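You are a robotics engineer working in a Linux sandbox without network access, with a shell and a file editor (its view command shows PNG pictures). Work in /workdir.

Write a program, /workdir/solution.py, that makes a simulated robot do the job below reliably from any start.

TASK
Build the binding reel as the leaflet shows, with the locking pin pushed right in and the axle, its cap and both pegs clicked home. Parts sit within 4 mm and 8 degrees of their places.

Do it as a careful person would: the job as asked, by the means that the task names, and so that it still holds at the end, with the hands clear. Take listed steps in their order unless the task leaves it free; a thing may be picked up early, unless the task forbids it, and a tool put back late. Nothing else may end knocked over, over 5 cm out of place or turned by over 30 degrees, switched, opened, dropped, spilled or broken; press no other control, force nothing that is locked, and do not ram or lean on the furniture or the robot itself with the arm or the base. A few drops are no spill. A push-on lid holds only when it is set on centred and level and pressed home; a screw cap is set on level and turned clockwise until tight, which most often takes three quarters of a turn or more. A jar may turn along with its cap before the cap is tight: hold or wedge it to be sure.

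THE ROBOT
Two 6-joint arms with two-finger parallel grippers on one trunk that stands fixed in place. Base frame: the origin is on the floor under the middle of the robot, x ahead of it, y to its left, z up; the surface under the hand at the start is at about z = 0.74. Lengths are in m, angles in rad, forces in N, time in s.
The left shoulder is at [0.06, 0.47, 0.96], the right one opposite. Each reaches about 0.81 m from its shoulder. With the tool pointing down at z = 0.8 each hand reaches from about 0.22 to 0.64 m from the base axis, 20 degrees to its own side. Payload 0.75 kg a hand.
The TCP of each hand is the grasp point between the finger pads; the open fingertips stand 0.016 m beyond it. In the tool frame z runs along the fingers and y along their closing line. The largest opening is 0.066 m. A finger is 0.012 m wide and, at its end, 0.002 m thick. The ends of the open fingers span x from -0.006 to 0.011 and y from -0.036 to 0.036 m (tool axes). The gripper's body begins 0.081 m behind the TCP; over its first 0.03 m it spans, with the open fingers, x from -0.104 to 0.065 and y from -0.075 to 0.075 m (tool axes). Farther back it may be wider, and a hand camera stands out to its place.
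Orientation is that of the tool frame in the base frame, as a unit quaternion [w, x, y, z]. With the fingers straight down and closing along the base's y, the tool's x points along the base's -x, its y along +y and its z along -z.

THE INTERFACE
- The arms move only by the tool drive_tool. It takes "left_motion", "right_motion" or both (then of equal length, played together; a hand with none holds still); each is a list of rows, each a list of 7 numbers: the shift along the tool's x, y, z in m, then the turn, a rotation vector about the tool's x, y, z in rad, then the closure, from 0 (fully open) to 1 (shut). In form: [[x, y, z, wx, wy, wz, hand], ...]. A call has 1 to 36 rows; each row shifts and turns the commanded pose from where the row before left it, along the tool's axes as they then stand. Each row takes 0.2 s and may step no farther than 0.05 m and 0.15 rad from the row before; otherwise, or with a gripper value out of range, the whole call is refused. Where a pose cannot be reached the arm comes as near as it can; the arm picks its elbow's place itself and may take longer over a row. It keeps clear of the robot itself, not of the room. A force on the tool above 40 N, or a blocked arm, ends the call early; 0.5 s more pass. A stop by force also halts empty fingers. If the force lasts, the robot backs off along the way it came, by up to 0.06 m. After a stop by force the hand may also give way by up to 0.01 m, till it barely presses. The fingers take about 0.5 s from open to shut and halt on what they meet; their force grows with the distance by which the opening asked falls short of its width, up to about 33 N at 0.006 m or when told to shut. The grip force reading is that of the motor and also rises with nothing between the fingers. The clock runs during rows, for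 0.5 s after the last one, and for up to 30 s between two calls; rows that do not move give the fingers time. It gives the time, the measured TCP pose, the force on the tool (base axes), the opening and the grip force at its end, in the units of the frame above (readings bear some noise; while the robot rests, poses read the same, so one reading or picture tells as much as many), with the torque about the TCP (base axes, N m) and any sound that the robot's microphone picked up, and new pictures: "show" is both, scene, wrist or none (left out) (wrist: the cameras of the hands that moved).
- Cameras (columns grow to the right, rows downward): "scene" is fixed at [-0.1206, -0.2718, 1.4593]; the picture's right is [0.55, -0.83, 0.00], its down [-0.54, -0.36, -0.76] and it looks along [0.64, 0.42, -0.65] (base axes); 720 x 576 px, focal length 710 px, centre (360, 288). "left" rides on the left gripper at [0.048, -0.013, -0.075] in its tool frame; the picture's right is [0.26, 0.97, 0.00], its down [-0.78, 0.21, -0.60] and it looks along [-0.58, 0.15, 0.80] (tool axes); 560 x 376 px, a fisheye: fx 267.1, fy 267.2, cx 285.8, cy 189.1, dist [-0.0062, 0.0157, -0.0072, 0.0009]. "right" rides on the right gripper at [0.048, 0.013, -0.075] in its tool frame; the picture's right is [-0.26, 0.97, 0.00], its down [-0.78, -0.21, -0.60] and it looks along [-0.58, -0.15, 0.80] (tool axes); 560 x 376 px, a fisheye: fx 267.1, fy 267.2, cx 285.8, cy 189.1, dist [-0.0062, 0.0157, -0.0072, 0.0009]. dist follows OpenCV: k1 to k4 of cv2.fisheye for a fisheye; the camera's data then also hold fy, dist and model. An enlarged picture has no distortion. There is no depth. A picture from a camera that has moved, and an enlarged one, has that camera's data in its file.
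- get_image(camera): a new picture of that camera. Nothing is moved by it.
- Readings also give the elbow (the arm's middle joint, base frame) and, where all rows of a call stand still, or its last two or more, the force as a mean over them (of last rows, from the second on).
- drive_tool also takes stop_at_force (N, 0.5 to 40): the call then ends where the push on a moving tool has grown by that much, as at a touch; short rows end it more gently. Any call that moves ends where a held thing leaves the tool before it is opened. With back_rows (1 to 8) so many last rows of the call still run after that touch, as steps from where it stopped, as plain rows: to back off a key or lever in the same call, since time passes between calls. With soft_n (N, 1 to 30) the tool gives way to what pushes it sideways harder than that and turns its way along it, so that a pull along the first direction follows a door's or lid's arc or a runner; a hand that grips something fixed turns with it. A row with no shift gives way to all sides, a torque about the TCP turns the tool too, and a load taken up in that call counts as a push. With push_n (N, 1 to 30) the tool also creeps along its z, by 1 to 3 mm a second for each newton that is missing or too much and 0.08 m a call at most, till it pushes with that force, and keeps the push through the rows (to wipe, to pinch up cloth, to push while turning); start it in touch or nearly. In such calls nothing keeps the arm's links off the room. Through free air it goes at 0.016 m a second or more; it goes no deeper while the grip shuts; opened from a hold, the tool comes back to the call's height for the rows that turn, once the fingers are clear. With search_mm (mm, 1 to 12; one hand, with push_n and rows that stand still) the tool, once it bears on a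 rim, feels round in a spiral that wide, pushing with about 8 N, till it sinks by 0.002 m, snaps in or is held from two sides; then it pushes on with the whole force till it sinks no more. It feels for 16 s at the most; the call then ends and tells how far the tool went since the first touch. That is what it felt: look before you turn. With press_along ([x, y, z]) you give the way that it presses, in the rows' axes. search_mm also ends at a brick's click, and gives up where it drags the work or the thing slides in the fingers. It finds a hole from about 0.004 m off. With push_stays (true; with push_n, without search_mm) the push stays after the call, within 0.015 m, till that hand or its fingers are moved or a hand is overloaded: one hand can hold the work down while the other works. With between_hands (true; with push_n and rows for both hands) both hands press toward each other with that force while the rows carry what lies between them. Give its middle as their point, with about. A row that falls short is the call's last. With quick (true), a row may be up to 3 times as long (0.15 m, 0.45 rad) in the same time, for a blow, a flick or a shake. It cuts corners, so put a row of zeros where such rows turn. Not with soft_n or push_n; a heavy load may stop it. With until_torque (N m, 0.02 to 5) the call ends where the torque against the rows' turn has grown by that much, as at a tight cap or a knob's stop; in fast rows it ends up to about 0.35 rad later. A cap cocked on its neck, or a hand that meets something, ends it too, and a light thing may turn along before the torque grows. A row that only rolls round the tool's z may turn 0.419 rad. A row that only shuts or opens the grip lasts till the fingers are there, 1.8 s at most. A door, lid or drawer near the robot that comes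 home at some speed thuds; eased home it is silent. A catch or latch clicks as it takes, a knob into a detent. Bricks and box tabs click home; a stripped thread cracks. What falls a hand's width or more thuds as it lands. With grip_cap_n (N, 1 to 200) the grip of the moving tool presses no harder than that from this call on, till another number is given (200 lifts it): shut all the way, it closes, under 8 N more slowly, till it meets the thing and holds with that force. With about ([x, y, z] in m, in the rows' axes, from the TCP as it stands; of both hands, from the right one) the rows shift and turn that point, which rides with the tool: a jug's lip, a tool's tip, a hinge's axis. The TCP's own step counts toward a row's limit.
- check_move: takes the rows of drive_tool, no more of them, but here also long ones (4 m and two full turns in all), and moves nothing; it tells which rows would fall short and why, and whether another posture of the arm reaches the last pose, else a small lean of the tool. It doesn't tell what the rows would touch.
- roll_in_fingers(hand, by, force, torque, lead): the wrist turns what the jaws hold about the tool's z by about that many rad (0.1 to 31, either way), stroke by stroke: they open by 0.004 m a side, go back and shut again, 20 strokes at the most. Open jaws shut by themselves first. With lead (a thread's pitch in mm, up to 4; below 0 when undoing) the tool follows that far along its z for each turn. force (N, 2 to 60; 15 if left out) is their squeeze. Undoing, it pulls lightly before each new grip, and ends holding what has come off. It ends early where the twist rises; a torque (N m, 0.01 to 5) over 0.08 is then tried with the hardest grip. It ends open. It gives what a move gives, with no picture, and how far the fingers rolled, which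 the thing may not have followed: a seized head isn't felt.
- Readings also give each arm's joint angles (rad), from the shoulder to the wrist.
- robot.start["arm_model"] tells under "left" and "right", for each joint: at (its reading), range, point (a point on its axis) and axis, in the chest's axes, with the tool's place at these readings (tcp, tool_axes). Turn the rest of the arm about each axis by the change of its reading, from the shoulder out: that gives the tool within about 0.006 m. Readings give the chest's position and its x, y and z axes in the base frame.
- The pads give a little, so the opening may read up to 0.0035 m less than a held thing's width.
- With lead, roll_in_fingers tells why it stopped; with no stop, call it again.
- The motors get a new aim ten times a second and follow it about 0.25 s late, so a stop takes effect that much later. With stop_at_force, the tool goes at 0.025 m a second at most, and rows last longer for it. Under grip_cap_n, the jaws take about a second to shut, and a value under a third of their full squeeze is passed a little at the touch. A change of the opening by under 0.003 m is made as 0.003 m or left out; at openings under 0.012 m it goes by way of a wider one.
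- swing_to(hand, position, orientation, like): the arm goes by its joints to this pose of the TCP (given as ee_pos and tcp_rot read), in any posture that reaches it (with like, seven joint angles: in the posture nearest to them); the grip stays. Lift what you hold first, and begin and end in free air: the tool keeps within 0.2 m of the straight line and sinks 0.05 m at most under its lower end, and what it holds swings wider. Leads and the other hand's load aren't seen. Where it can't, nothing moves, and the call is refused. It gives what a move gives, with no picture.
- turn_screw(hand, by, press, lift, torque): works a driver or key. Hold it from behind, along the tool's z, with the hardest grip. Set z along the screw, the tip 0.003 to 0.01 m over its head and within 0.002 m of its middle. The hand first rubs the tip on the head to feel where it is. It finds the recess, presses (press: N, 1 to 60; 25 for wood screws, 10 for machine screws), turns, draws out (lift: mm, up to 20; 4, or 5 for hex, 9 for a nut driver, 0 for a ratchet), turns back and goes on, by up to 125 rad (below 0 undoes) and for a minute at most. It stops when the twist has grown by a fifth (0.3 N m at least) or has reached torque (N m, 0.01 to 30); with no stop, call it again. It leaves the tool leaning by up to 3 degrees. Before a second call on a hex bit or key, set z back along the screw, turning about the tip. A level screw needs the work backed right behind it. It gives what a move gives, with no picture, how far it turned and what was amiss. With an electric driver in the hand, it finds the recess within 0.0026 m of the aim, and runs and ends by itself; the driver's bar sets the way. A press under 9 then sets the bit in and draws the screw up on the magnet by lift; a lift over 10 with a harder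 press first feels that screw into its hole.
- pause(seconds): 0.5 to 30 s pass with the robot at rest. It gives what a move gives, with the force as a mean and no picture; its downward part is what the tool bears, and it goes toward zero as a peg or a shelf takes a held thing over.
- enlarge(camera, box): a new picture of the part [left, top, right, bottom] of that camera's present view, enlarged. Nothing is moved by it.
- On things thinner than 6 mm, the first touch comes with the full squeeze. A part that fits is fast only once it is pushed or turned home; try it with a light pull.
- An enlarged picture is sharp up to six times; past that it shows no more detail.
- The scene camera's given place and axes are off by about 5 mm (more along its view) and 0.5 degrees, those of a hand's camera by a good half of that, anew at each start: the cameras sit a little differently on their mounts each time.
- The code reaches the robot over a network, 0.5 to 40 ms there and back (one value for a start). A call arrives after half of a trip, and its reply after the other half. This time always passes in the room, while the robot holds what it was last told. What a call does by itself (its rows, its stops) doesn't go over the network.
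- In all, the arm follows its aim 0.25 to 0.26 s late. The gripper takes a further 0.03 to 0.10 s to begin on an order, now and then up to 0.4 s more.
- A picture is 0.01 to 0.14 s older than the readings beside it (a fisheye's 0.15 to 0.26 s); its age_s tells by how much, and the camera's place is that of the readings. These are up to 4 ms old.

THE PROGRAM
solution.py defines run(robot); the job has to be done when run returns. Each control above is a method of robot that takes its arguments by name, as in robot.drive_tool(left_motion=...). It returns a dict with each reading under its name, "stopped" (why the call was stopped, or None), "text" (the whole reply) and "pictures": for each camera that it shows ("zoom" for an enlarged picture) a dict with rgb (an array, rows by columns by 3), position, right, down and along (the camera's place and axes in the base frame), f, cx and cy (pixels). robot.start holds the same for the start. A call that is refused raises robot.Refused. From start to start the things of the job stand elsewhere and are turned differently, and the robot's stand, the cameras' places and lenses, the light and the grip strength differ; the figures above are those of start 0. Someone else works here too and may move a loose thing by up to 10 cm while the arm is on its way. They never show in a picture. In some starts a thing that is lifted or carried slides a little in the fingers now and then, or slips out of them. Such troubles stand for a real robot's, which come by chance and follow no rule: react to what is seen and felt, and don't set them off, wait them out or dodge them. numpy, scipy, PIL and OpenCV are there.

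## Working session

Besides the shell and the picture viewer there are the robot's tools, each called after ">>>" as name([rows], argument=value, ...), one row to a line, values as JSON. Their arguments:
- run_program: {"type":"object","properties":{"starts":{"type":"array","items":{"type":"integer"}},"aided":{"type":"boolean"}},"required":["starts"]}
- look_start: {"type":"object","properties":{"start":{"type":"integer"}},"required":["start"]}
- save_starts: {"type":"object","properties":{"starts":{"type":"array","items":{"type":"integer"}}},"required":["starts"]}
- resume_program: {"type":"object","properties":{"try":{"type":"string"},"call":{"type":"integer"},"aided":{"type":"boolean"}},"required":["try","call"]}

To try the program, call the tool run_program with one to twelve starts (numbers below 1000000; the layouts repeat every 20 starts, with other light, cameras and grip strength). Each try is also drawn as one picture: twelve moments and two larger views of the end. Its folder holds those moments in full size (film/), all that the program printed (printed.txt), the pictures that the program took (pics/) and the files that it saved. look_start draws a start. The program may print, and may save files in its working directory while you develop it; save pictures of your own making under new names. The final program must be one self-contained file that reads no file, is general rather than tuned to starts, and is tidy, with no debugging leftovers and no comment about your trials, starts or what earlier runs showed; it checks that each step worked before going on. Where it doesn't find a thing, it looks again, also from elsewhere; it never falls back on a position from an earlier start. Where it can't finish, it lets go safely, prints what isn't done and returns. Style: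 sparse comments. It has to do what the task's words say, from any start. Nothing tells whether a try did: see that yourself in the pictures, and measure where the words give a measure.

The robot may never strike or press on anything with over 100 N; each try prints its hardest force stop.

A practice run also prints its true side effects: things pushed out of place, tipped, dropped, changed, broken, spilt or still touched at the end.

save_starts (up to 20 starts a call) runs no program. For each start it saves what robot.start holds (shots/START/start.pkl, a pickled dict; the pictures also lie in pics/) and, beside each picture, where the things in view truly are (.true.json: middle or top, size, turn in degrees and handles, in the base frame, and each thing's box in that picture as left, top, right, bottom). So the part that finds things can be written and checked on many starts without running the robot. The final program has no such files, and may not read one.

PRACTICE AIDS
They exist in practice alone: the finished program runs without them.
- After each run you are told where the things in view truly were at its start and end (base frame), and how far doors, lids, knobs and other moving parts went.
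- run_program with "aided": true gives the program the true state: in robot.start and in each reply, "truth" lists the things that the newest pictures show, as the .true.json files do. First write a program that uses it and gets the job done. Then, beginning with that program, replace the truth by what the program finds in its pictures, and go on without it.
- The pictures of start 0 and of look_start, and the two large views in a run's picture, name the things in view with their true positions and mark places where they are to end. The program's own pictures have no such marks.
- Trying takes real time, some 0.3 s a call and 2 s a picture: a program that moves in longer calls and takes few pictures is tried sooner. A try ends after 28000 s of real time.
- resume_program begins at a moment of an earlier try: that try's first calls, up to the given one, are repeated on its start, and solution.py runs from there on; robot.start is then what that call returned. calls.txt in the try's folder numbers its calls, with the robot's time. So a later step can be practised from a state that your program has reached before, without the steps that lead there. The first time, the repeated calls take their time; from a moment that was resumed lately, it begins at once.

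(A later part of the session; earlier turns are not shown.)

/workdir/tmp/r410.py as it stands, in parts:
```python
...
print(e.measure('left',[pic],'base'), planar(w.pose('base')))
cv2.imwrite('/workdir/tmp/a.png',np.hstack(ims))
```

>>> run_program(starts=[412,413,414,415,416,417,418,419,427,429,430,431], aided=false)

```text
start 412: the program ran to its end; ended at 1331 s after 912 calls; force stops 0; side effects: none; picture: runs/053_start412/film.png
truly, at the start (base frame, m): reel base middle [0.483, 0.308, 0.766], turned -94.0 degrees; reel post middle [0.579, 0.66, 0.808], turned -96.0 degrees; locking pin middle [0.432, 0.665, 0.757], turned -90.0 degrees; spacer middle [0.416, 0.02, 0.761], turned -161.0 degrees; plain disc middle [0.56, 0.054, 0.803], turned -163.0 degrees; binding roll middle [0.563, -0.013, 0.786], turned -161.0 degrees; crank disc middle [0.566, -0.094, 0.803], turned 93.0 degrees; guide bar middle [0.522, 0.561, 0.754], turned -105.0 degrees; reel axle middle [0.449, 0.562, 0.765], turned -91.0 degrees; axle cap middle [0.419, -0.062, 0.762], turned 95.0 degrees; guide peg middle [0.594, 0.57, 0.776], turned -90.0 degrees; guide peg middle [0.594, 0.51, 0.776], turned -90.0 degrees; green parts tray middle [0.488, -0.029, 0.755], turned -88.0 degrees
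truly, at the end (base frame, m): reel base middle [0.46, 0.2, 0.766], turned 176.0 degrees; reel post middle [0.537, 0.172, 0.822], turned -5.0 degrees; locking pin middle [0.539, 0.182, 0.778], turned 177.0 degrees; plain disc middle [0.499, 0.175, 0.861], turned 84.0 degrees; binding roll middle [0.479, 0.177, 0.86], turned 87.0 degrees; crank disc middle [0.445, 0.179, 0.859], turned 85.0 degrees; guide bar middle [0.49, 0.26, 0.798], turned 176.0 degrees; axle cap middle [0.444, 0.179, 0.86], turned 85.0 degrees; guide peg middle [0.515, 0.258, 0.778], turned -134.0 degrees; guide peg middle [0.463, 0.262, 0.778], turned -134.0 degrees; red parts tray middle [0.494, 0.59, 0.754], turned -90.0 degrees

start 413: the program ran to its end; ended at 1219 s after 861 calls; force stops 0; side effects: none; picture: runs/053_start413/film.png
truly, at the start (base frame, m): reel base middle [0.411, 0.28, 0.766], turned 105.0 degrees; reel post middle [0.529, 0.66, 0.808], turned -96.0 degrees; locking pin middle [0.382, 0.665, 0.757], turned -90.0 degrees; spacer middle [0.381, 0.027, 0.761], turned -170.0 degrees; plain disc middle [0.528, 0.037, 0.803], turned -173.0 degrees; binding roll middle [0.52, -0.029, 0.786], turned -170.0 degrees; crank disc middle [0.509, -0.11, 0.803], turned 83.0 degrees; guide bar middle [0.449, 0.566, 0.754], turned 71.0 degrees; reel axle middle [0.399, 0.562, 0.765], turned -91.0 degrees; axle cap middle [0.37, -0.054, 0.762], turned 86.0 degrees; guide peg middle [0.544, 0.57, 0.776], turned -90.0 degrees; guide peg middle [0.544, 0.51, 0.776], turned -90.0 degrees; green parts tray middle [0.444, -0.033, 0.755], turned -97.0 degrees; binding reel leaflet middle [0.724, 0.313, 0.873], turned -91.0 degrees; red parts tray middle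 [0.444, 0.59, 0.754], turned -90.0 degrees
truly, at the end (base frame, m): reel base middle [0.408, 0.217, 0.766], turned 178.0 degrees; reel post middle [0.486, 0.192, 0.822], turned -3.0 degrees; locking pin middle [0.486, 0.201, 0.778], turned 178.0 degrees; spacer middle [0.459, 0.193, 0.861], turned -90.0 degrees; plain disc middle [0.446, 0.194, 0.86], turned 86.0 degrees; binding roll middle [0.426, 0.194, 0.86], turned 88.0 degrees; crank disc middle [0.393, 0.195, 0.859], turned 88.0 degrees; guide bar middle [0.436, 0.279, 0.798], turned 178.0 degrees; reel axle middle [0.437, 0.194, 0.861], turned -86.0 degrees; guide peg middle [0.461, 0.277, 0.778], turned -117.0 degrees; guide peg middle [0.409, 0.279, 0.778], turned 123.0 degrees; red parts tray middle [0.443, 0.59, 0.754], turned -90.0 degrees

start 414: the program ran to its end; ended at 1589 s after 994 calls; force stops 0; side effects: none; picture: runs/053_start414/film.png
truly, at the start (base frame, m): reel base middle [0.404, 0.223, 0.766], turned -16.0 degrees; reel post middle [0.544, 0.602, 0.808], turned -114.0 degrees; locking pin middle [0.406, 0.654, 0.757], turned -109.0 degrees; spacer middle [0.37, -0.093, 0.761], turned -155.0 degrees; plain disc middle [0.509, -0.045, 0.803], turned -158.0 degrees; binding roll middle [0.519, -0.111, 0.786], turned -155.0 degrees; crank disc middle [0.529, -0.192, 0.803], turned 98.0 degrees; guide bar middle [0.46, 0.576, 0.754], turned 74.0 degrees; reel axle middle [0.39, 0.551, 0.765], turned -109.0 degrees; axle cap middle [0.381, -0.175, 0.762], turned 101.0 degrees; guide peg middle [0.53, 0.512, 0.776], turned -109.0 degrees; guide peg middle [0.511, 0.455, 0.776], turned -109.0 degrees; green parts tray middle [0.446, -0.135, 0.755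], turned -82.0 degrees; binding reel leaflet middle [0.759, 0.188, 0.873], turned -92.0 degrees
truly, at the end (base frame, m): reel base middle [0.425, 0.123, 0.766], turned 171.0 degrees; reel post middle [0.5, 0.088, 0.822], turned -10.0 degrees; locking pin middle [0.501, 0.098, 0.778], turned 171.0 degrees; plain disc middle [0.46, 0.095, 0.86], turned 81.0 degrees; binding roll middle [0.44, 0.098, 0.86], turned 81.0 degrees; crank disc middle [0.408, 0.103, 0.859], turned 80.0 degrees; guide bar middle [0.46, 0.18, 0.798], turned -9.0 degrees; axle cap middle [0.407, 0.104, 0.86], turned 78.0 degrees; guide peg middle [0.485, 0.176, 0.778], turned 92.0 degrees; guide peg middle [0.434, 0.184, 0.778], turned 94.0 degrees; red parts tray middle [0.44, 0.563, 0.754], turned -109.0 degrees
Trying again: the plain disc is nowhere to be seen.

start 415: the program ran to its end; ended at 1273 s after 896 calls; force stops 0; side effects: none; picture: runs/053_start415/film.png
truly, at the start (base frame, m): reel base middle [0.477, 0.205, 0.766], turned -156.0 degrees; reel post middle [0.579, 0.61, 0.808], turned -96.0 degrees; locking pin middle [0.432, 0.615, 0.757], turned -90.0 degrees; spacer middle [0.416, -0.036, 0.761], turned -168.0 degrees; plain disc middle [0.563, -0.021, 0.803], turned -171.0 degrees; binding roll middle [0.557, -0.088, 0.786], turned -168.0 degrees; crank disc middle [0.549, -0.169, 0.803], turned 85.0 degrees; guide bar middle [0.509, 0.511, 0.754], turned -72.0 degrees; reel axle middle [0.449, 0.512, 0.765], turned -91.0 degrees; axle cap middle [0.408, -0.118, 0.762], turned 88.0 degrees; guide peg middle [0.594, 0.52, 0.776], turned -90.0 degrees; guide peg middle [0.594, 0.46, 0.776], turned -90.0 degrees; green parts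 tray middle [0.481, -0.095, 0.755], turned -95.0 degrees; red parts tray middle [0.494, 0.54, 0.754], turned -90.0 degrees
truly, at the end (base frame, m): reel base middle [0.459, 0.143, 0.766], turned 173.0 degrees; reel post middle [0.535, 0.112, 0.822], turned -7.0 degrees; locking pin middle [0.537, 0.121, 0.778], turned 174.0 degrees; plain disc middle [0.496, 0.117, 0.86], turned 84.0 degrees; binding roll middle [0.476, 0.119, 0.86], turned 84.0 degrees; crank disc middle [0.443, 0.123, 0.859], turned 82.0 degrees; guide bar middle [0.491, 0.201, 0.798], turned -7.0 degrees; axle cap middle [0.442, 0.123, 0.86], turned 81.0 degrees; guide peg middle [0.516, 0.198, 0.778], turned -131.0 degrees; guide peg middle [0.465, 0.205, 0.778], turned -119.0 degrees; red parts tray middle [0.494, 0.54, 0.754], turned -90.0 degrees

start 416: the program ran to its end; ended at 1107 s after 773 calls; force stops 0; side effects: none; picture: runs/053_start416/film.png
truly, at the start (base frame, m): reel base middle [0.479, 0.109, 0.766], turned 133.0 degrees; reel post middle [0.544, 0.494, 0.808], turned -110.0 degrees; locking pin middle [0.402, 0.535, 0.757], turned -104.0 degrees; spacer middle [0.36, -0.18, 0.761], turned -163.0 degrees; plain disc middle [0.505, -0.151, 0.803], turned -166.0 degrees; binding roll middle [0.505, -0.218, 0.786], turned -163.0 degrees; crank disc middle [0.504, -0.299, 0.803], turned 90.0 degrees; guide bar middle [0.466, 0.434, 0.754], turned 26.0 degrees; reel axle middle [0.393, 0.431, 0.765], turned -105.0 degrees; axle cap middle [0.36, -0.262, 0.762], turned 93.0 degrees; guide peg middle [0.536, 0.403, 0.776], turned -104.0 degrees; guide peg middle [0.521, 0.345, 0.776], turned -104.0 degrees; green parts tray middle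 [0.43, -0.232, 0.755], turned -90.0 degrees; binding reel leaflet middle [0.778, 0.099, 0.873], turned -82.0 degrees
truly, at the end (base frame, m): reel base middle [0.409, 0.093, 0.766], turned 172.0 degrees; reel post middle [0.484, 0.06, 0.822], turned -9.0 degrees; locking pin middle [0.486, 0.069, 0.778], turned 172.0 degrees; plain disc middle [0.444, 0.066, 0.86], turned 81.0 degrees; binding roll middle [0.425, 0.068, 0.86], turned 81.0 degrees; crank disc middle [0.392, 0.073, 0.859], turned 81.0 degrees; guide bar middle [0.443, 0.15, 0.798], turned 172.0 degrees; axle cap middle [0.391, 0.073, 0.86], turned 78.0 degrees; guide peg middle [0.468, 0.147, 0.778], turned -118.0 degrees; guide peg middle [0.417, 0.155, 0.778], turned 121.0 degrees; red parts tray middle [0.444, 0.447, 0.754], turned -104.0 degrees; green parts tray middle [0.43, -0.232, 0.755], turned -90.0 degrees
Trying again: the base isn't where it was.

start 417: the program ran to its end; ended at 1552 s after 1119 calls; force stops 0; side effects: none; picture: runs/053_start417/film.png
truly, at the start (base frame, m): reel base middle [0.46, 0.248, 0.766], turned 152.0 degrees; reel post middle [0.564, 0.604, 0.808], turned -94.0 degrees; locking pin middle [0.417, 0.606, 0.757], turned -89.0 degrees; spacer middle [0.417, -0.091, 0.761], turned -155.0 degrees; plain disc middle [0.556, -0.043, 0.803], turned -158.0 degrees; binding roll middle [0.565, -0.11, 0.786], turned -155.0 degrees; crank disc middle [0.576, -0.19, 0.803], turned 98.0 degrees; guide bar middle [0.489, 0.493, 0.754], turned -88.0 degrees; reel axle middle [0.436, 0.504, 0.765], turned -89.0 degrees; axle cap middle [0.427, -0.172, 0.762], turned 101.0 degrees; guide peg middle [0.581, 0.515, 0.776], turned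 -89.0 degrees; guide peg middle [0.583, 0.455, 0.776], turned -89.0 degrees; green parts tray middle [0.493, -0.133, 0.755], turned -82.0 degrees
truly, at the end (base frame, m): reel base middle [0.458, 0.119, 0.766], turned 176.0 degrees; reel post middle [0.535, 0.091, 0.822], turned -6.0 degrees; locking pin middle [0.537, 0.102, 0.778], turned 176.0 degrees; spacer middle [0.506, 0.094, 0.861], turned 87.0 degrees; plain disc middle [0.493, 0.094, 0.86], turned 87.0 degrees; binding roll middle [0.458, 0.097, 0.86], turned 86.0 degrees; crank disc middle [0.583, -0.253, 0.754], turned 86.0 degrees; guide bar middle [0.489, 0.493, 0.754], turned -88.0 degrees; reel axle middle [0.486, 0.095, 0.861], turned -91.0 degrees; axle cap middle [0.427, -0.172, 0.762], turned 173.0 degrees; guide peg middle [0.581, 0.515, 0.776], turned -89.0 degrees; guide peg middle [0.583, 0.455, 0.776], turned -89.0 degrees; red parts tray middle [0.481, 0.533, 0.754], turned -89.0 degrees
Trying again: the base isn't where it was.
Trying again: the crank disc won't go in.
Trying again: the crank disc won't go in.
Giving up: the crank disc won't go in. Not in place: crank disc, cap, first peg, second peg, bar.

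start 418: the program ran to its end; ended at 1276 s after 902 calls; force stops 0; side effects: none; picture: runs/053_start418/film.png
truly, at the start (base frame, m): reel base middle [0.417, 0.146, 0.766], turned -153.0 degrees; reel post middle [0.534, 0.546, 0.808], turned -99.0 degrees; locking pin middle [0.388, 0.559, 0.757], turned -93.0 degrees; spacer middle [0.369, -0.095, 0.761], turned -162.0 degrees; plain disc middle [0.514, -0.063, 0.803], turned -165.0 degrees; binding roll middle [0.515, -0.13, 0.786], turned -162.0 degrees; crank disc middle [0.516, -0.211, 0.803], turned 91.0 degrees; guide bar middle [0.447, 0.458, 0.754], turned 85.0 degrees; reel axle middle [0.399, 0.455, 0.765], turned -94.0 degrees; axle cap middle [0.371, -0.177, 0.762], turned 94.0 degrees; guide peg middle [0.544, 0.455, 0.776], turned -93.0 degrees; guide peg middle [0.54, 0.395, 0.776], turned -93.0 degrees; green parts tray middle [0.44, -0.146, 0.755], turned -89.0 degrees; binding reel leaflet middle [0.726, 0.15, 0.873], turned -90.0 degrees
truly, at the end (base frame, m): reel base middle [0.406, 0.124, 0.766], turned 167.0 degrees; reel post middle [0.478, 0.084, 0.822], turned -13.0 degrees; locking pin middle [0.481, 0.093, 0.778], turned 168.0 degrees; plain disc middle [0.44, 0.093, 0.861], turned 76.0 degrees; binding roll middle [0.421, 0.098, 0.86], turned 76.0 degrees; crank disc middle [0.388, 0.106, 0.859], turned 75.0 degrees; guide bar middle [0.445, 0.178, 0.798], turned 167.0 degrees; axle cap middle [0.387, 0.106, 0.86], turned 74.0 degrees; guide peg middle [0.47, 0.172, 0.778], turned -117.0 degrees; guide peg middle [0.419, 0.184, 0.778], turned -124.0 degrees; red parts tray middle [0.445, 0.481, 0.754], turned -93.0 degrees

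start 419: the program ran to its end; ended at 1173 s after 815 calls; force stops 1, the hardest at 40 N; side effects: none; picture: runs/053_start419/film.png
truly, at the start (base frame, m): reel base middle [0.402, 0.217, 0.766], turned -109.0 degrees; reel post middle [0.474, 0.612, 0.808], turned -94.0 degrees; locking pin middle [0.327, 0.611, 0.757], turned -88.0 degrees; spacer middle [0.317, -0.064, 0.761], turned -164.0 degrees; plain disc middle [0.463, -0.039, 0.803], turned -167.0 degrees; binding roll middle [0.461, -0.106, 0.786], turned -164.0 degrees; crank disc middle [0.459, -0.187, 0.803], turned 89.0 degrees; guide bar middle [0.43, 0.547, 0.754], turned 62.0 degrees; reel axle middle [0.348, 0.509, 0.765], turned -88.0 degrees; axle cap middle [0.315, -0.146, 0.762], turned 92.0 degrees; guide peg middle [0.493, 0.523, 0.776], turned -88.0 degrees; guide peg middle [0.495, 0.463, 0.776], turned -88.0 degrees; green parts tray middle [0.386, -0.118, 0.755], turned -91.0 degrees; binding reel leaflet middle [0.689, 0.187, 0.873], turned -84.0 degrees
truly, at the end (base frame, m): reel base middle [0.336, 0.143, 0.766], turned 179.0 degrees; reel post middle [0.414, 0.119, 0.822], turned -2.0 degrees; locking pin middle [0.415, 0.129, 0.778], turned 179.0 degrees; plain disc middle [0.375, 0.12, 0.861], turned 89.0 degrees; binding roll middle [0.355, 0.121, 0.86], turned 88.0 degrees; crank disc middle [0.322, 0.121, 0.859], turned 88.0 degrees; guide bar middle [0.362, 0.203, 0.798], turned -1.0 degrees; axle cap middle [0.32, 0.121, 0.86], turned 85.0 degrees; guide peg middle [0.388, 0.204, 0.778], turned 48.0 degrees; guide peg middle [0.336, 0.205, 0.778], turned 88.0 degrees; red parts tray middle [0.39, 0.539, 0.754], turned -88.0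 degrees
Trying again: the base isn't where it was.

start 427: the program ran to its end; ended at 1521 s after 1020 calls; force stops 0; side effects: none; picture: runs/053_start427/film.png
truly, at the start (base frame, m): reel base middle [0.533, 0.214, 0.766], turned -110.0 degrees; reel post middle [0.58, 0.611, 0.808], turned -101.0 degrees; locking pin middle [0.434, 0.629, 0.757], turned -95.0 degrees; spacer middle [0.414, -0.083, 0.761], turned -162.0 degrees; plain disc middle [0.558, -0.053, 0.803], turned -165.0 degrees; binding roll middle [0.559, -0.12, 0.786], turned -162.0 degrees; crank disc middle [0.56, -0.201, 0.803], turned 91.0 degrees; guide bar middle [0.511, 0.552, 0.754], turned -86.0 degrees; reel axle middle [0.442, 0.525, 0.765], turned -96.0 degrees; axle cap middle [0.415, -0.165, 0.762], turned 94.0 degrees; guide peg middle [0.587, 0.52, 0.776], turned -95.0 degrees; guide peg middle [0.581, 0.46, 0.776], turned -95.0 degrees; green parts tray middle [0.484, -0.134, 0.755], turned -89.0 degrees
truly, at the end (base frame, m): reel base middle [0.438, 0.127, 0.766], turned 178.0 degrees; reel post middle [0.516, 0.101, 0.822], turned -2.0 degrees; locking pin middle [0.517, 0.111, 0.778], turned 178.0 degrees; plain disc middle [0.476, 0.103, 0.86], turned 88.0 degrees; binding roll middle [0.456, 0.104, 0.86], turned 88.0 degrees; crank disc middle [0.423, 0.105, 0.859], turned 87.0 degrees; guide bar middle [0.466, 0.187, 0.798], turned -2.0 degrees; axle cap middle [0.422, 0.105, 0.86], turned 85.0 degrees; guide peg middle [0.491, 0.186, 0.778], turned -134.0 degrees; guide peg middle [0.439, 0.188, 0.778], turned 118.0 degrees; red parts tray middle [0.487, 0.549, 0.754], turned -95.0 degrees

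start 429: the program ran to its end; ended at 1238 s after 858 calls; force stops 1, the hardest at 40 N; side effects: none; picture: runs/053_start429/film.png
truly, at the start (base frame, m): reel base middle [0.434, 0.262, 0.766], turned -86.0 degrees; reel post middle [0.529, 0.66, 0.808], turned -96.0 degrees; locking pin middle [0.382, 0.665, 0.757], turned -90.0 degrees; spacer middle [0.372, 0.011, 0.761], turned -164.0 degrees; plain disc middle [0.517, 0.038, 0.803], turned -167.0 degrees; binding roll middle [0.516, -0.029, 0.786], turned -164.0 degrees; crank disc middle [0.515, -0.11, 0.803], turned 89.0 degrees; guide bar middle [0.474, 0.588, 0.754], turned -99.0 degrees; reel axle middle [0.399, 0.562, 0.765], turned -91.0 degrees; axle cap middle [0.37, -0.071, 0.762], turned 92.0 degrees; guide peg middle [0.544, 0.57, 0.776], turned -90.0 degrees; guide peg middle [0.544, 0.51, 0.776], turned -90.0 degrees; green parts tray middle [0.441, -0.042, 0.755], turned -91.0 degrees
truly, at the end (base frame, m): reel base middle [0.4, 0.203, 0.766], turned 177.0 degrees; reel post middle [0.478, 0.178, 0.822], turned -3.0 degrees; locking pin middle [0.479, 0.187, 0.778], turned 177.0 degrees; plain disc middle [0.439, 0.18, 0.861], turned 86.0 degrees; binding roll middle [0.419, 0.181, 0.86], turned 88.0 degrees; crank disc middle [0.385, 0.182, 0.859], turned 87.0 degrees; guide bar middle [0.427, 0.264, 0.798], turned 178.0 degrees; axle cap middle [0.384, 0.182, 0.86], turned 86.0 degrees; guide peg middle [0.453, 0.263, 0.778], turned 101.0 degrees; guide peg middle [0.401, 0.265, 0.778], turned 119.0 degrees; red parts tray middle [0.443, 0.59, 0.754], turned -90.0 degrees

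start 430: the program ran to its end; ended at 1160 s after 773 calls; force stops 0; side effects: none; picture: runs/053_start430/film.png
truly, at the start (base frame, m): reel base middle [0.426, 0.271, 0.766], turned -59.0 degrees; reel post middle [0.479, 0.66, 0.808], turned -96.0 degrees; locking pin middle [0.332, 0.665, 0.757], turned -90.0 degrees; spacer middle [0.32, 0.01, 0.761], turned -165.0 degrees; plain disc middle [0.466, 0.032, 0.803], turned -168.0 degrees; binding roll middle [0.463, -0.035, 0.786], turned -165.0 degrees; crank disc middle [0.459, -0.116, 0.803], turned 88.0 degrees; guide bar middle [0.407, 0.606, 0.754], turned -95.0 degrees; reel axle middle [0.349, 0.562, 0.765], turned -91.0 degrees; axle cap middle [0.316, -0.072, 0.762], turned 91.0 degrees; guide peg middle [0.494, 0.57, 0.776], turned -90.0 degrees; guide peg middle [0.494, 0.51, 0.776], turned -90.0 degrees; green parts tray middle [0.387, -0.046, 0.755], turned -93.0 degrees; binding reel leaflet middle [0.7, 0.282, 0.873], turned -89.0 degrees; red parts tray middle [0.394, 0.59, 0.754], turned -90.0 degrees
truly, at the end (base frame, m): reel base middle [0.339, 0.214, 0.766], turned 178.0 degrees; reel post middle [0.417, 0.19, 0.822], turned -2.0 degrees; locking pin middle [0.418, 0.199, 0.778], turned 177.0 degrees; spacer middle [0.39, 0.191, 0.861], turned 86.0 degrees; plain disc middle [0.378, 0.191, 0.861], turned 83.0 degrees; binding roll middle [0.357, 0.192, 0.86], turned 89.0 degrees; crank disc middle [0.324, 0.193, 0.859], turned 87.0 degrees; guide bar middle [0.365, 0.276, 0.798], turned -2.0 degrees; axle cap middle [0.323, 0.193, 0.86], turned 86.0 degrees; guide peg middle [0.391, 0.275, 0.778], turned 75.0 degrees; guide peg middle [0.339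, 0.276, 0.778], turned 88.0 degrees; red parts tray middle [0.392, 0.59, 0.754], turned -90.0 degrees

start 431: the program ran to its end; ended at 1288 s after 892 calls; force stops 0; side effects: none; picture: runs/053_start431/film.png
truly, at the start (base frame, m): reel base middle [0.456, 0.289, 0.766], turned -78.0 degrees; reel post middle [0.529, 0.66, 0.808], turned -96.0 degrees; locking pin middle [0.382, 0.665, 0.757], turned -90.0 degrees; spacer middle [0.366, -0.025, 0.761], turned -171.0 degrees; plain disc middle [0.514, -0.016, 0.803], turned -173.0 degrees; binding roll middle [0.505, -0.082, 0.786], turned -171.0 degrees; crank disc middle [0.494, -0.162, 0.803], turned 83.0 degrees; guide bar middle [0.464, 0.584, 0.754], turned -84.0 degrees; reel axle middle [0.399, 0.562, 0.765], turned -91.0 degrees; axle cap middle [0.355, -0.106, 0.762], turned 85.0 degrees; guide peg middle [0.544, 0.57, 0.776], turned -90.0 degrees; guide peg middle [0.544, 0.51, 0.776], turned -90.0 degrees; green parts tray middle [0.428, -0.086, 0.755], turned -98.0 degrees
truly, at the end (base frame, m): reel base middle [0.387, 0.16, 0.766], turned 174.0 degrees; reel post middle [0.463, 0.13, 0.822], turned -7.0 degrees; locking pin middle [0.465, 0.139, 0.778], turned 174.0 degrees; plain disc middle [0.423, 0.134, 0.861], turned 82.0 degrees; binding roll middle [0.403, 0.136, 0.86], turned 83.0 degrees; crank disc middle [0.37, 0.14, 0.859], turned 82.0 degrees; guide bar middle [0.419, 0.219, 0.798], turned -6.0 degrees; axle cap middle [0.369, 0.14, 0.86], turned 80.0 degrees; guide peg middle [0.444, 0.216, 0.778], turned 100.0 degrees; guide peg middle [0.392, 0.222, 0.778], turned 118.0 degrees; red parts tray middle [0.444, 0.59, 0.754], turned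 -90.0 degrees
```

View /workdir/runs/053_start417/film.png

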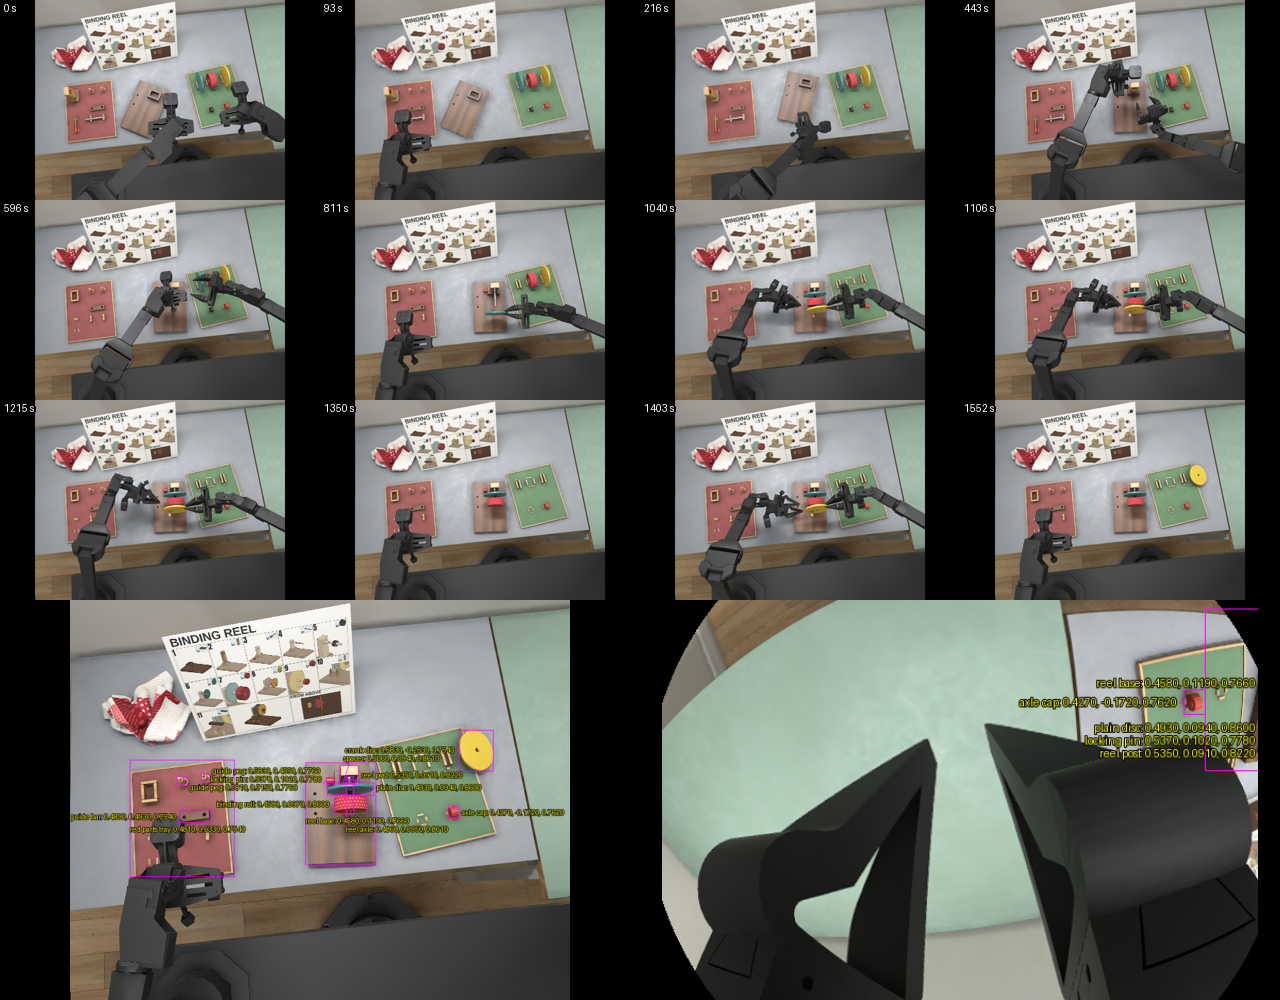

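View /workdir/runs/053_start413/film.png

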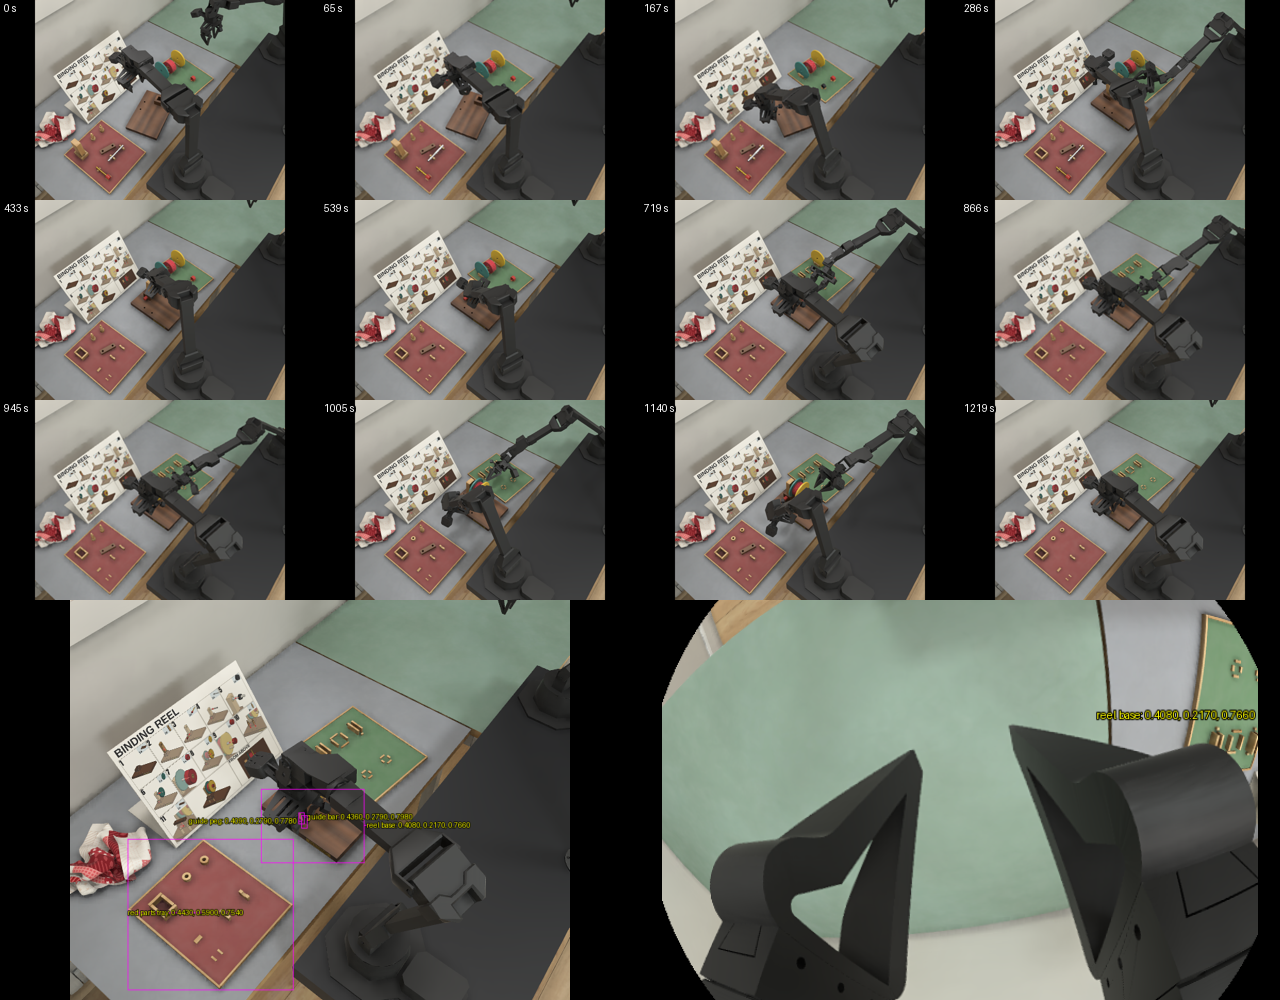

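```bash
cd /workdir; ls runs/053_start417/pics/*.png | xargs -n1 basename | tail -190 | tr '\n' ' '; echo;  ls runs/053_start413/pics/*.png | xargs -n1 basename | tail -40 | tr '\n' ' '
```

```text
389_left.png 390_zoom.png 392_scene.png 393_zoom.png 398_left.png 399_zoom.png 407_left.png 408_zoom.png 413_left.png 414_zoom.png 417_scene.png 418_zoom.png 420_left.png 421_zoom.png 424_right.png 425_zoom.png 427_scene.png 428_zoom.png 430_left.png 431_zoom.png 445_left.png 446_zoom.png 469_left.png 470_zoom.png 472_scene.png 473_zoom.png 478_right.png 479_zoom.png 489_right.png 490_zoom.png 495_right.png 496_zoom.png 499_scene.png 500_zoom.png 502_right.png 503_zoom.png 517_right.png 518_zoom.png 533_right.png 534_zoom.png 536_scene.png 537_zoom.png 542_left.png 543_zoom.png 551_left.png 552_zoom.png 554_scene.png 555_zoom.png 561_right.png 562_zoom.png 571_right.png 572_zoom.png 577_right.png 578_zoom.png 580_scene.png 581_zoom.png 584_scene.png 585_zoom.png 587_right.png 588_zoom.png 591_left.png 592_zoom.png 594_scene.png 595_zoom.png 597_right.png 598_zoom.png 612_right.png 613_zoom.png 624_right.png 625_zoom.png 627_scene.png 628_zoom.png 633_right.png 634_zoom.png 644_right.png 645_zoom.png 649_right.png 650_zoom.png 653_scene.png 654_zoom.png 656_right.png 657_zoom.png 671_right.png 672_zoom.png 680_right.png 681_zoom.png 683_scene.png 684_zoom.png 688_right.png 689_zoom.png 695_right.png 696_zoom.png 700_right.png 701_zoom.png 704_scene.png 705_zoom.png 707_right.png 708_zoom.png 721_scene.png 722_zoom.png 724_right.png 725_zoom.png 728_left.png 729_zoom.png 731_scene.png 732_zoom.png 734_right.png 735_zoom.png 741_right.png 742_zoom.png 758_left.png 759_zoom.png 762_scene.png 763_zoom.png 765_right.png 766_zoom.png 771_left.png 772_zoom.png 774_scene.png 775_zoom.png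 777_right.png 778_zoom.png 783_right.png 784_zoom.png 791_left.png 792_zoom.png 794_scene.png 795_zoom.png 797_right.png 798_zoom.png 812_right.png 813_zoom.png 820_left.png 821_zoom.png 823_scene.png 824_zoom.png 826_right.png 827_zoom.png 834_right.png 835_zoom.png 846_right.png 847_zoom.png 850_scene.png 851_zoom.png 853_right.png 854_zoom.png 857_left.png 858_zoom.png 860_scene.png 861_zoom.png 863_right.png 864_zoom.png 876_left.png 877_zoom.png 879_scene.png 880_zoom.png 882_right.png 883_zoom.png 897_right.png 898_zoom.png 908_left.png 909_zoom.png 911_scene.png 912_zoom.png 914_right.png 915_zoom.png 922_right.png 923_zoom.png 930_left.png 931_zoom.png 933_scene.png 934_zoom.png 936_right.png 937_zoom.png 949_left.png 950_zoom.png 952_scene.png 953_zoom.png 955_right.png 956_zoom.png 970_right.png 971_zoom.png 982_left.png 983_zoom.png 985_scene.png 986_zoom.png 988_right.png 989_zoom.png 998_right.png 999_zoom.png 
778_scene.png 779_zoom.png 785_left.png 786_zoom.png 793_left.png 794_zoom.png 798_left.png 799_zoom.png 802_scene.png 803_zoom.png 805_left.png 806_zoom.png 809_right.png 810_zoom.png 812_scene.png 813_zoom.png 815_left.png 816_zoom.png 831_left.png 832_zoom.png 843_left.png 844_zoom.png 846_scene.png 847_zoom.png 853_left.png 854_zoom.png 861_left.png 862_zoom.png 866_left.png 867_zoom.png 870_scene.png 871_zoom.png 873_left.png 874_zoom.png 886_left.png 887_zoom.png 898_left.png 899_zoom.png 901_scene.png 902_zoom.png 
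```

```bash
cd /workdir && cat > tmp/m.py <<'EOF'
import cv2,numpy as np,sys,glob
d='/workdir/runs/'+sys.argv[1]+'/pics/'; S=int(sys.argv[2]); cols=int(sys.argv[3])
ims=[]
for n in sys.argv[4:]:
    f=glob.glob(d+n.zfill(3)+'_*.png')[0]; im=cv2.imread(f); k=S/max(im.shape[:2]); im=cv2.resize(im,None,fx=k,fy=k,interpolation=cv2.INTER_AREA)
    c=np.zeros((S,S,3),np.uint8); c[:im.shape[0],:im.shape[1]]=im[:S,:S]; cv2.putText(c,f.split('/')[-1][:-4],(4,16),0,0.5,(255,255,255),2); ims.append(c)
while len(ims)%cols: ims.append(ims[0]*0)
cv2.imwrite('/workdir/tmp/a.png',np.vstack([np.hstack(ims[i:i+cols]) for i in range(0,len(ims),cols)]))
EOF
rm -f tmp/a.png; python3 tmp/m.py 053_start413 380 4 779 803 809 810 813 847 871 902; mv tmp/a.png tmp/b.png; python3 tmp/m.py 053_start417 330 5 696 701 705 708 722 725 729 732 735 742 759 763 766 784 792 798 813 835 898 971; grep -n "roll\|crank" src/parts.py
```

```text
79:    "roll": wheel(0.0377, 0.016, RED, 0, 0.013),
80:    "crank disc": with_handle(wheel(0.055, 0.004, YELLOW, 0.0015, 0.007)),
130:    "roll": Part("green tray", lying(0.075, 0.014, 0.046, -90), "axle", on_axle(0.0463), 0.0577),
131:    "crank disc": Part("green tray", lying(0.075, -0.054, 0.063, -90), "axle", on_axle(0.0663), 0.0257),
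```

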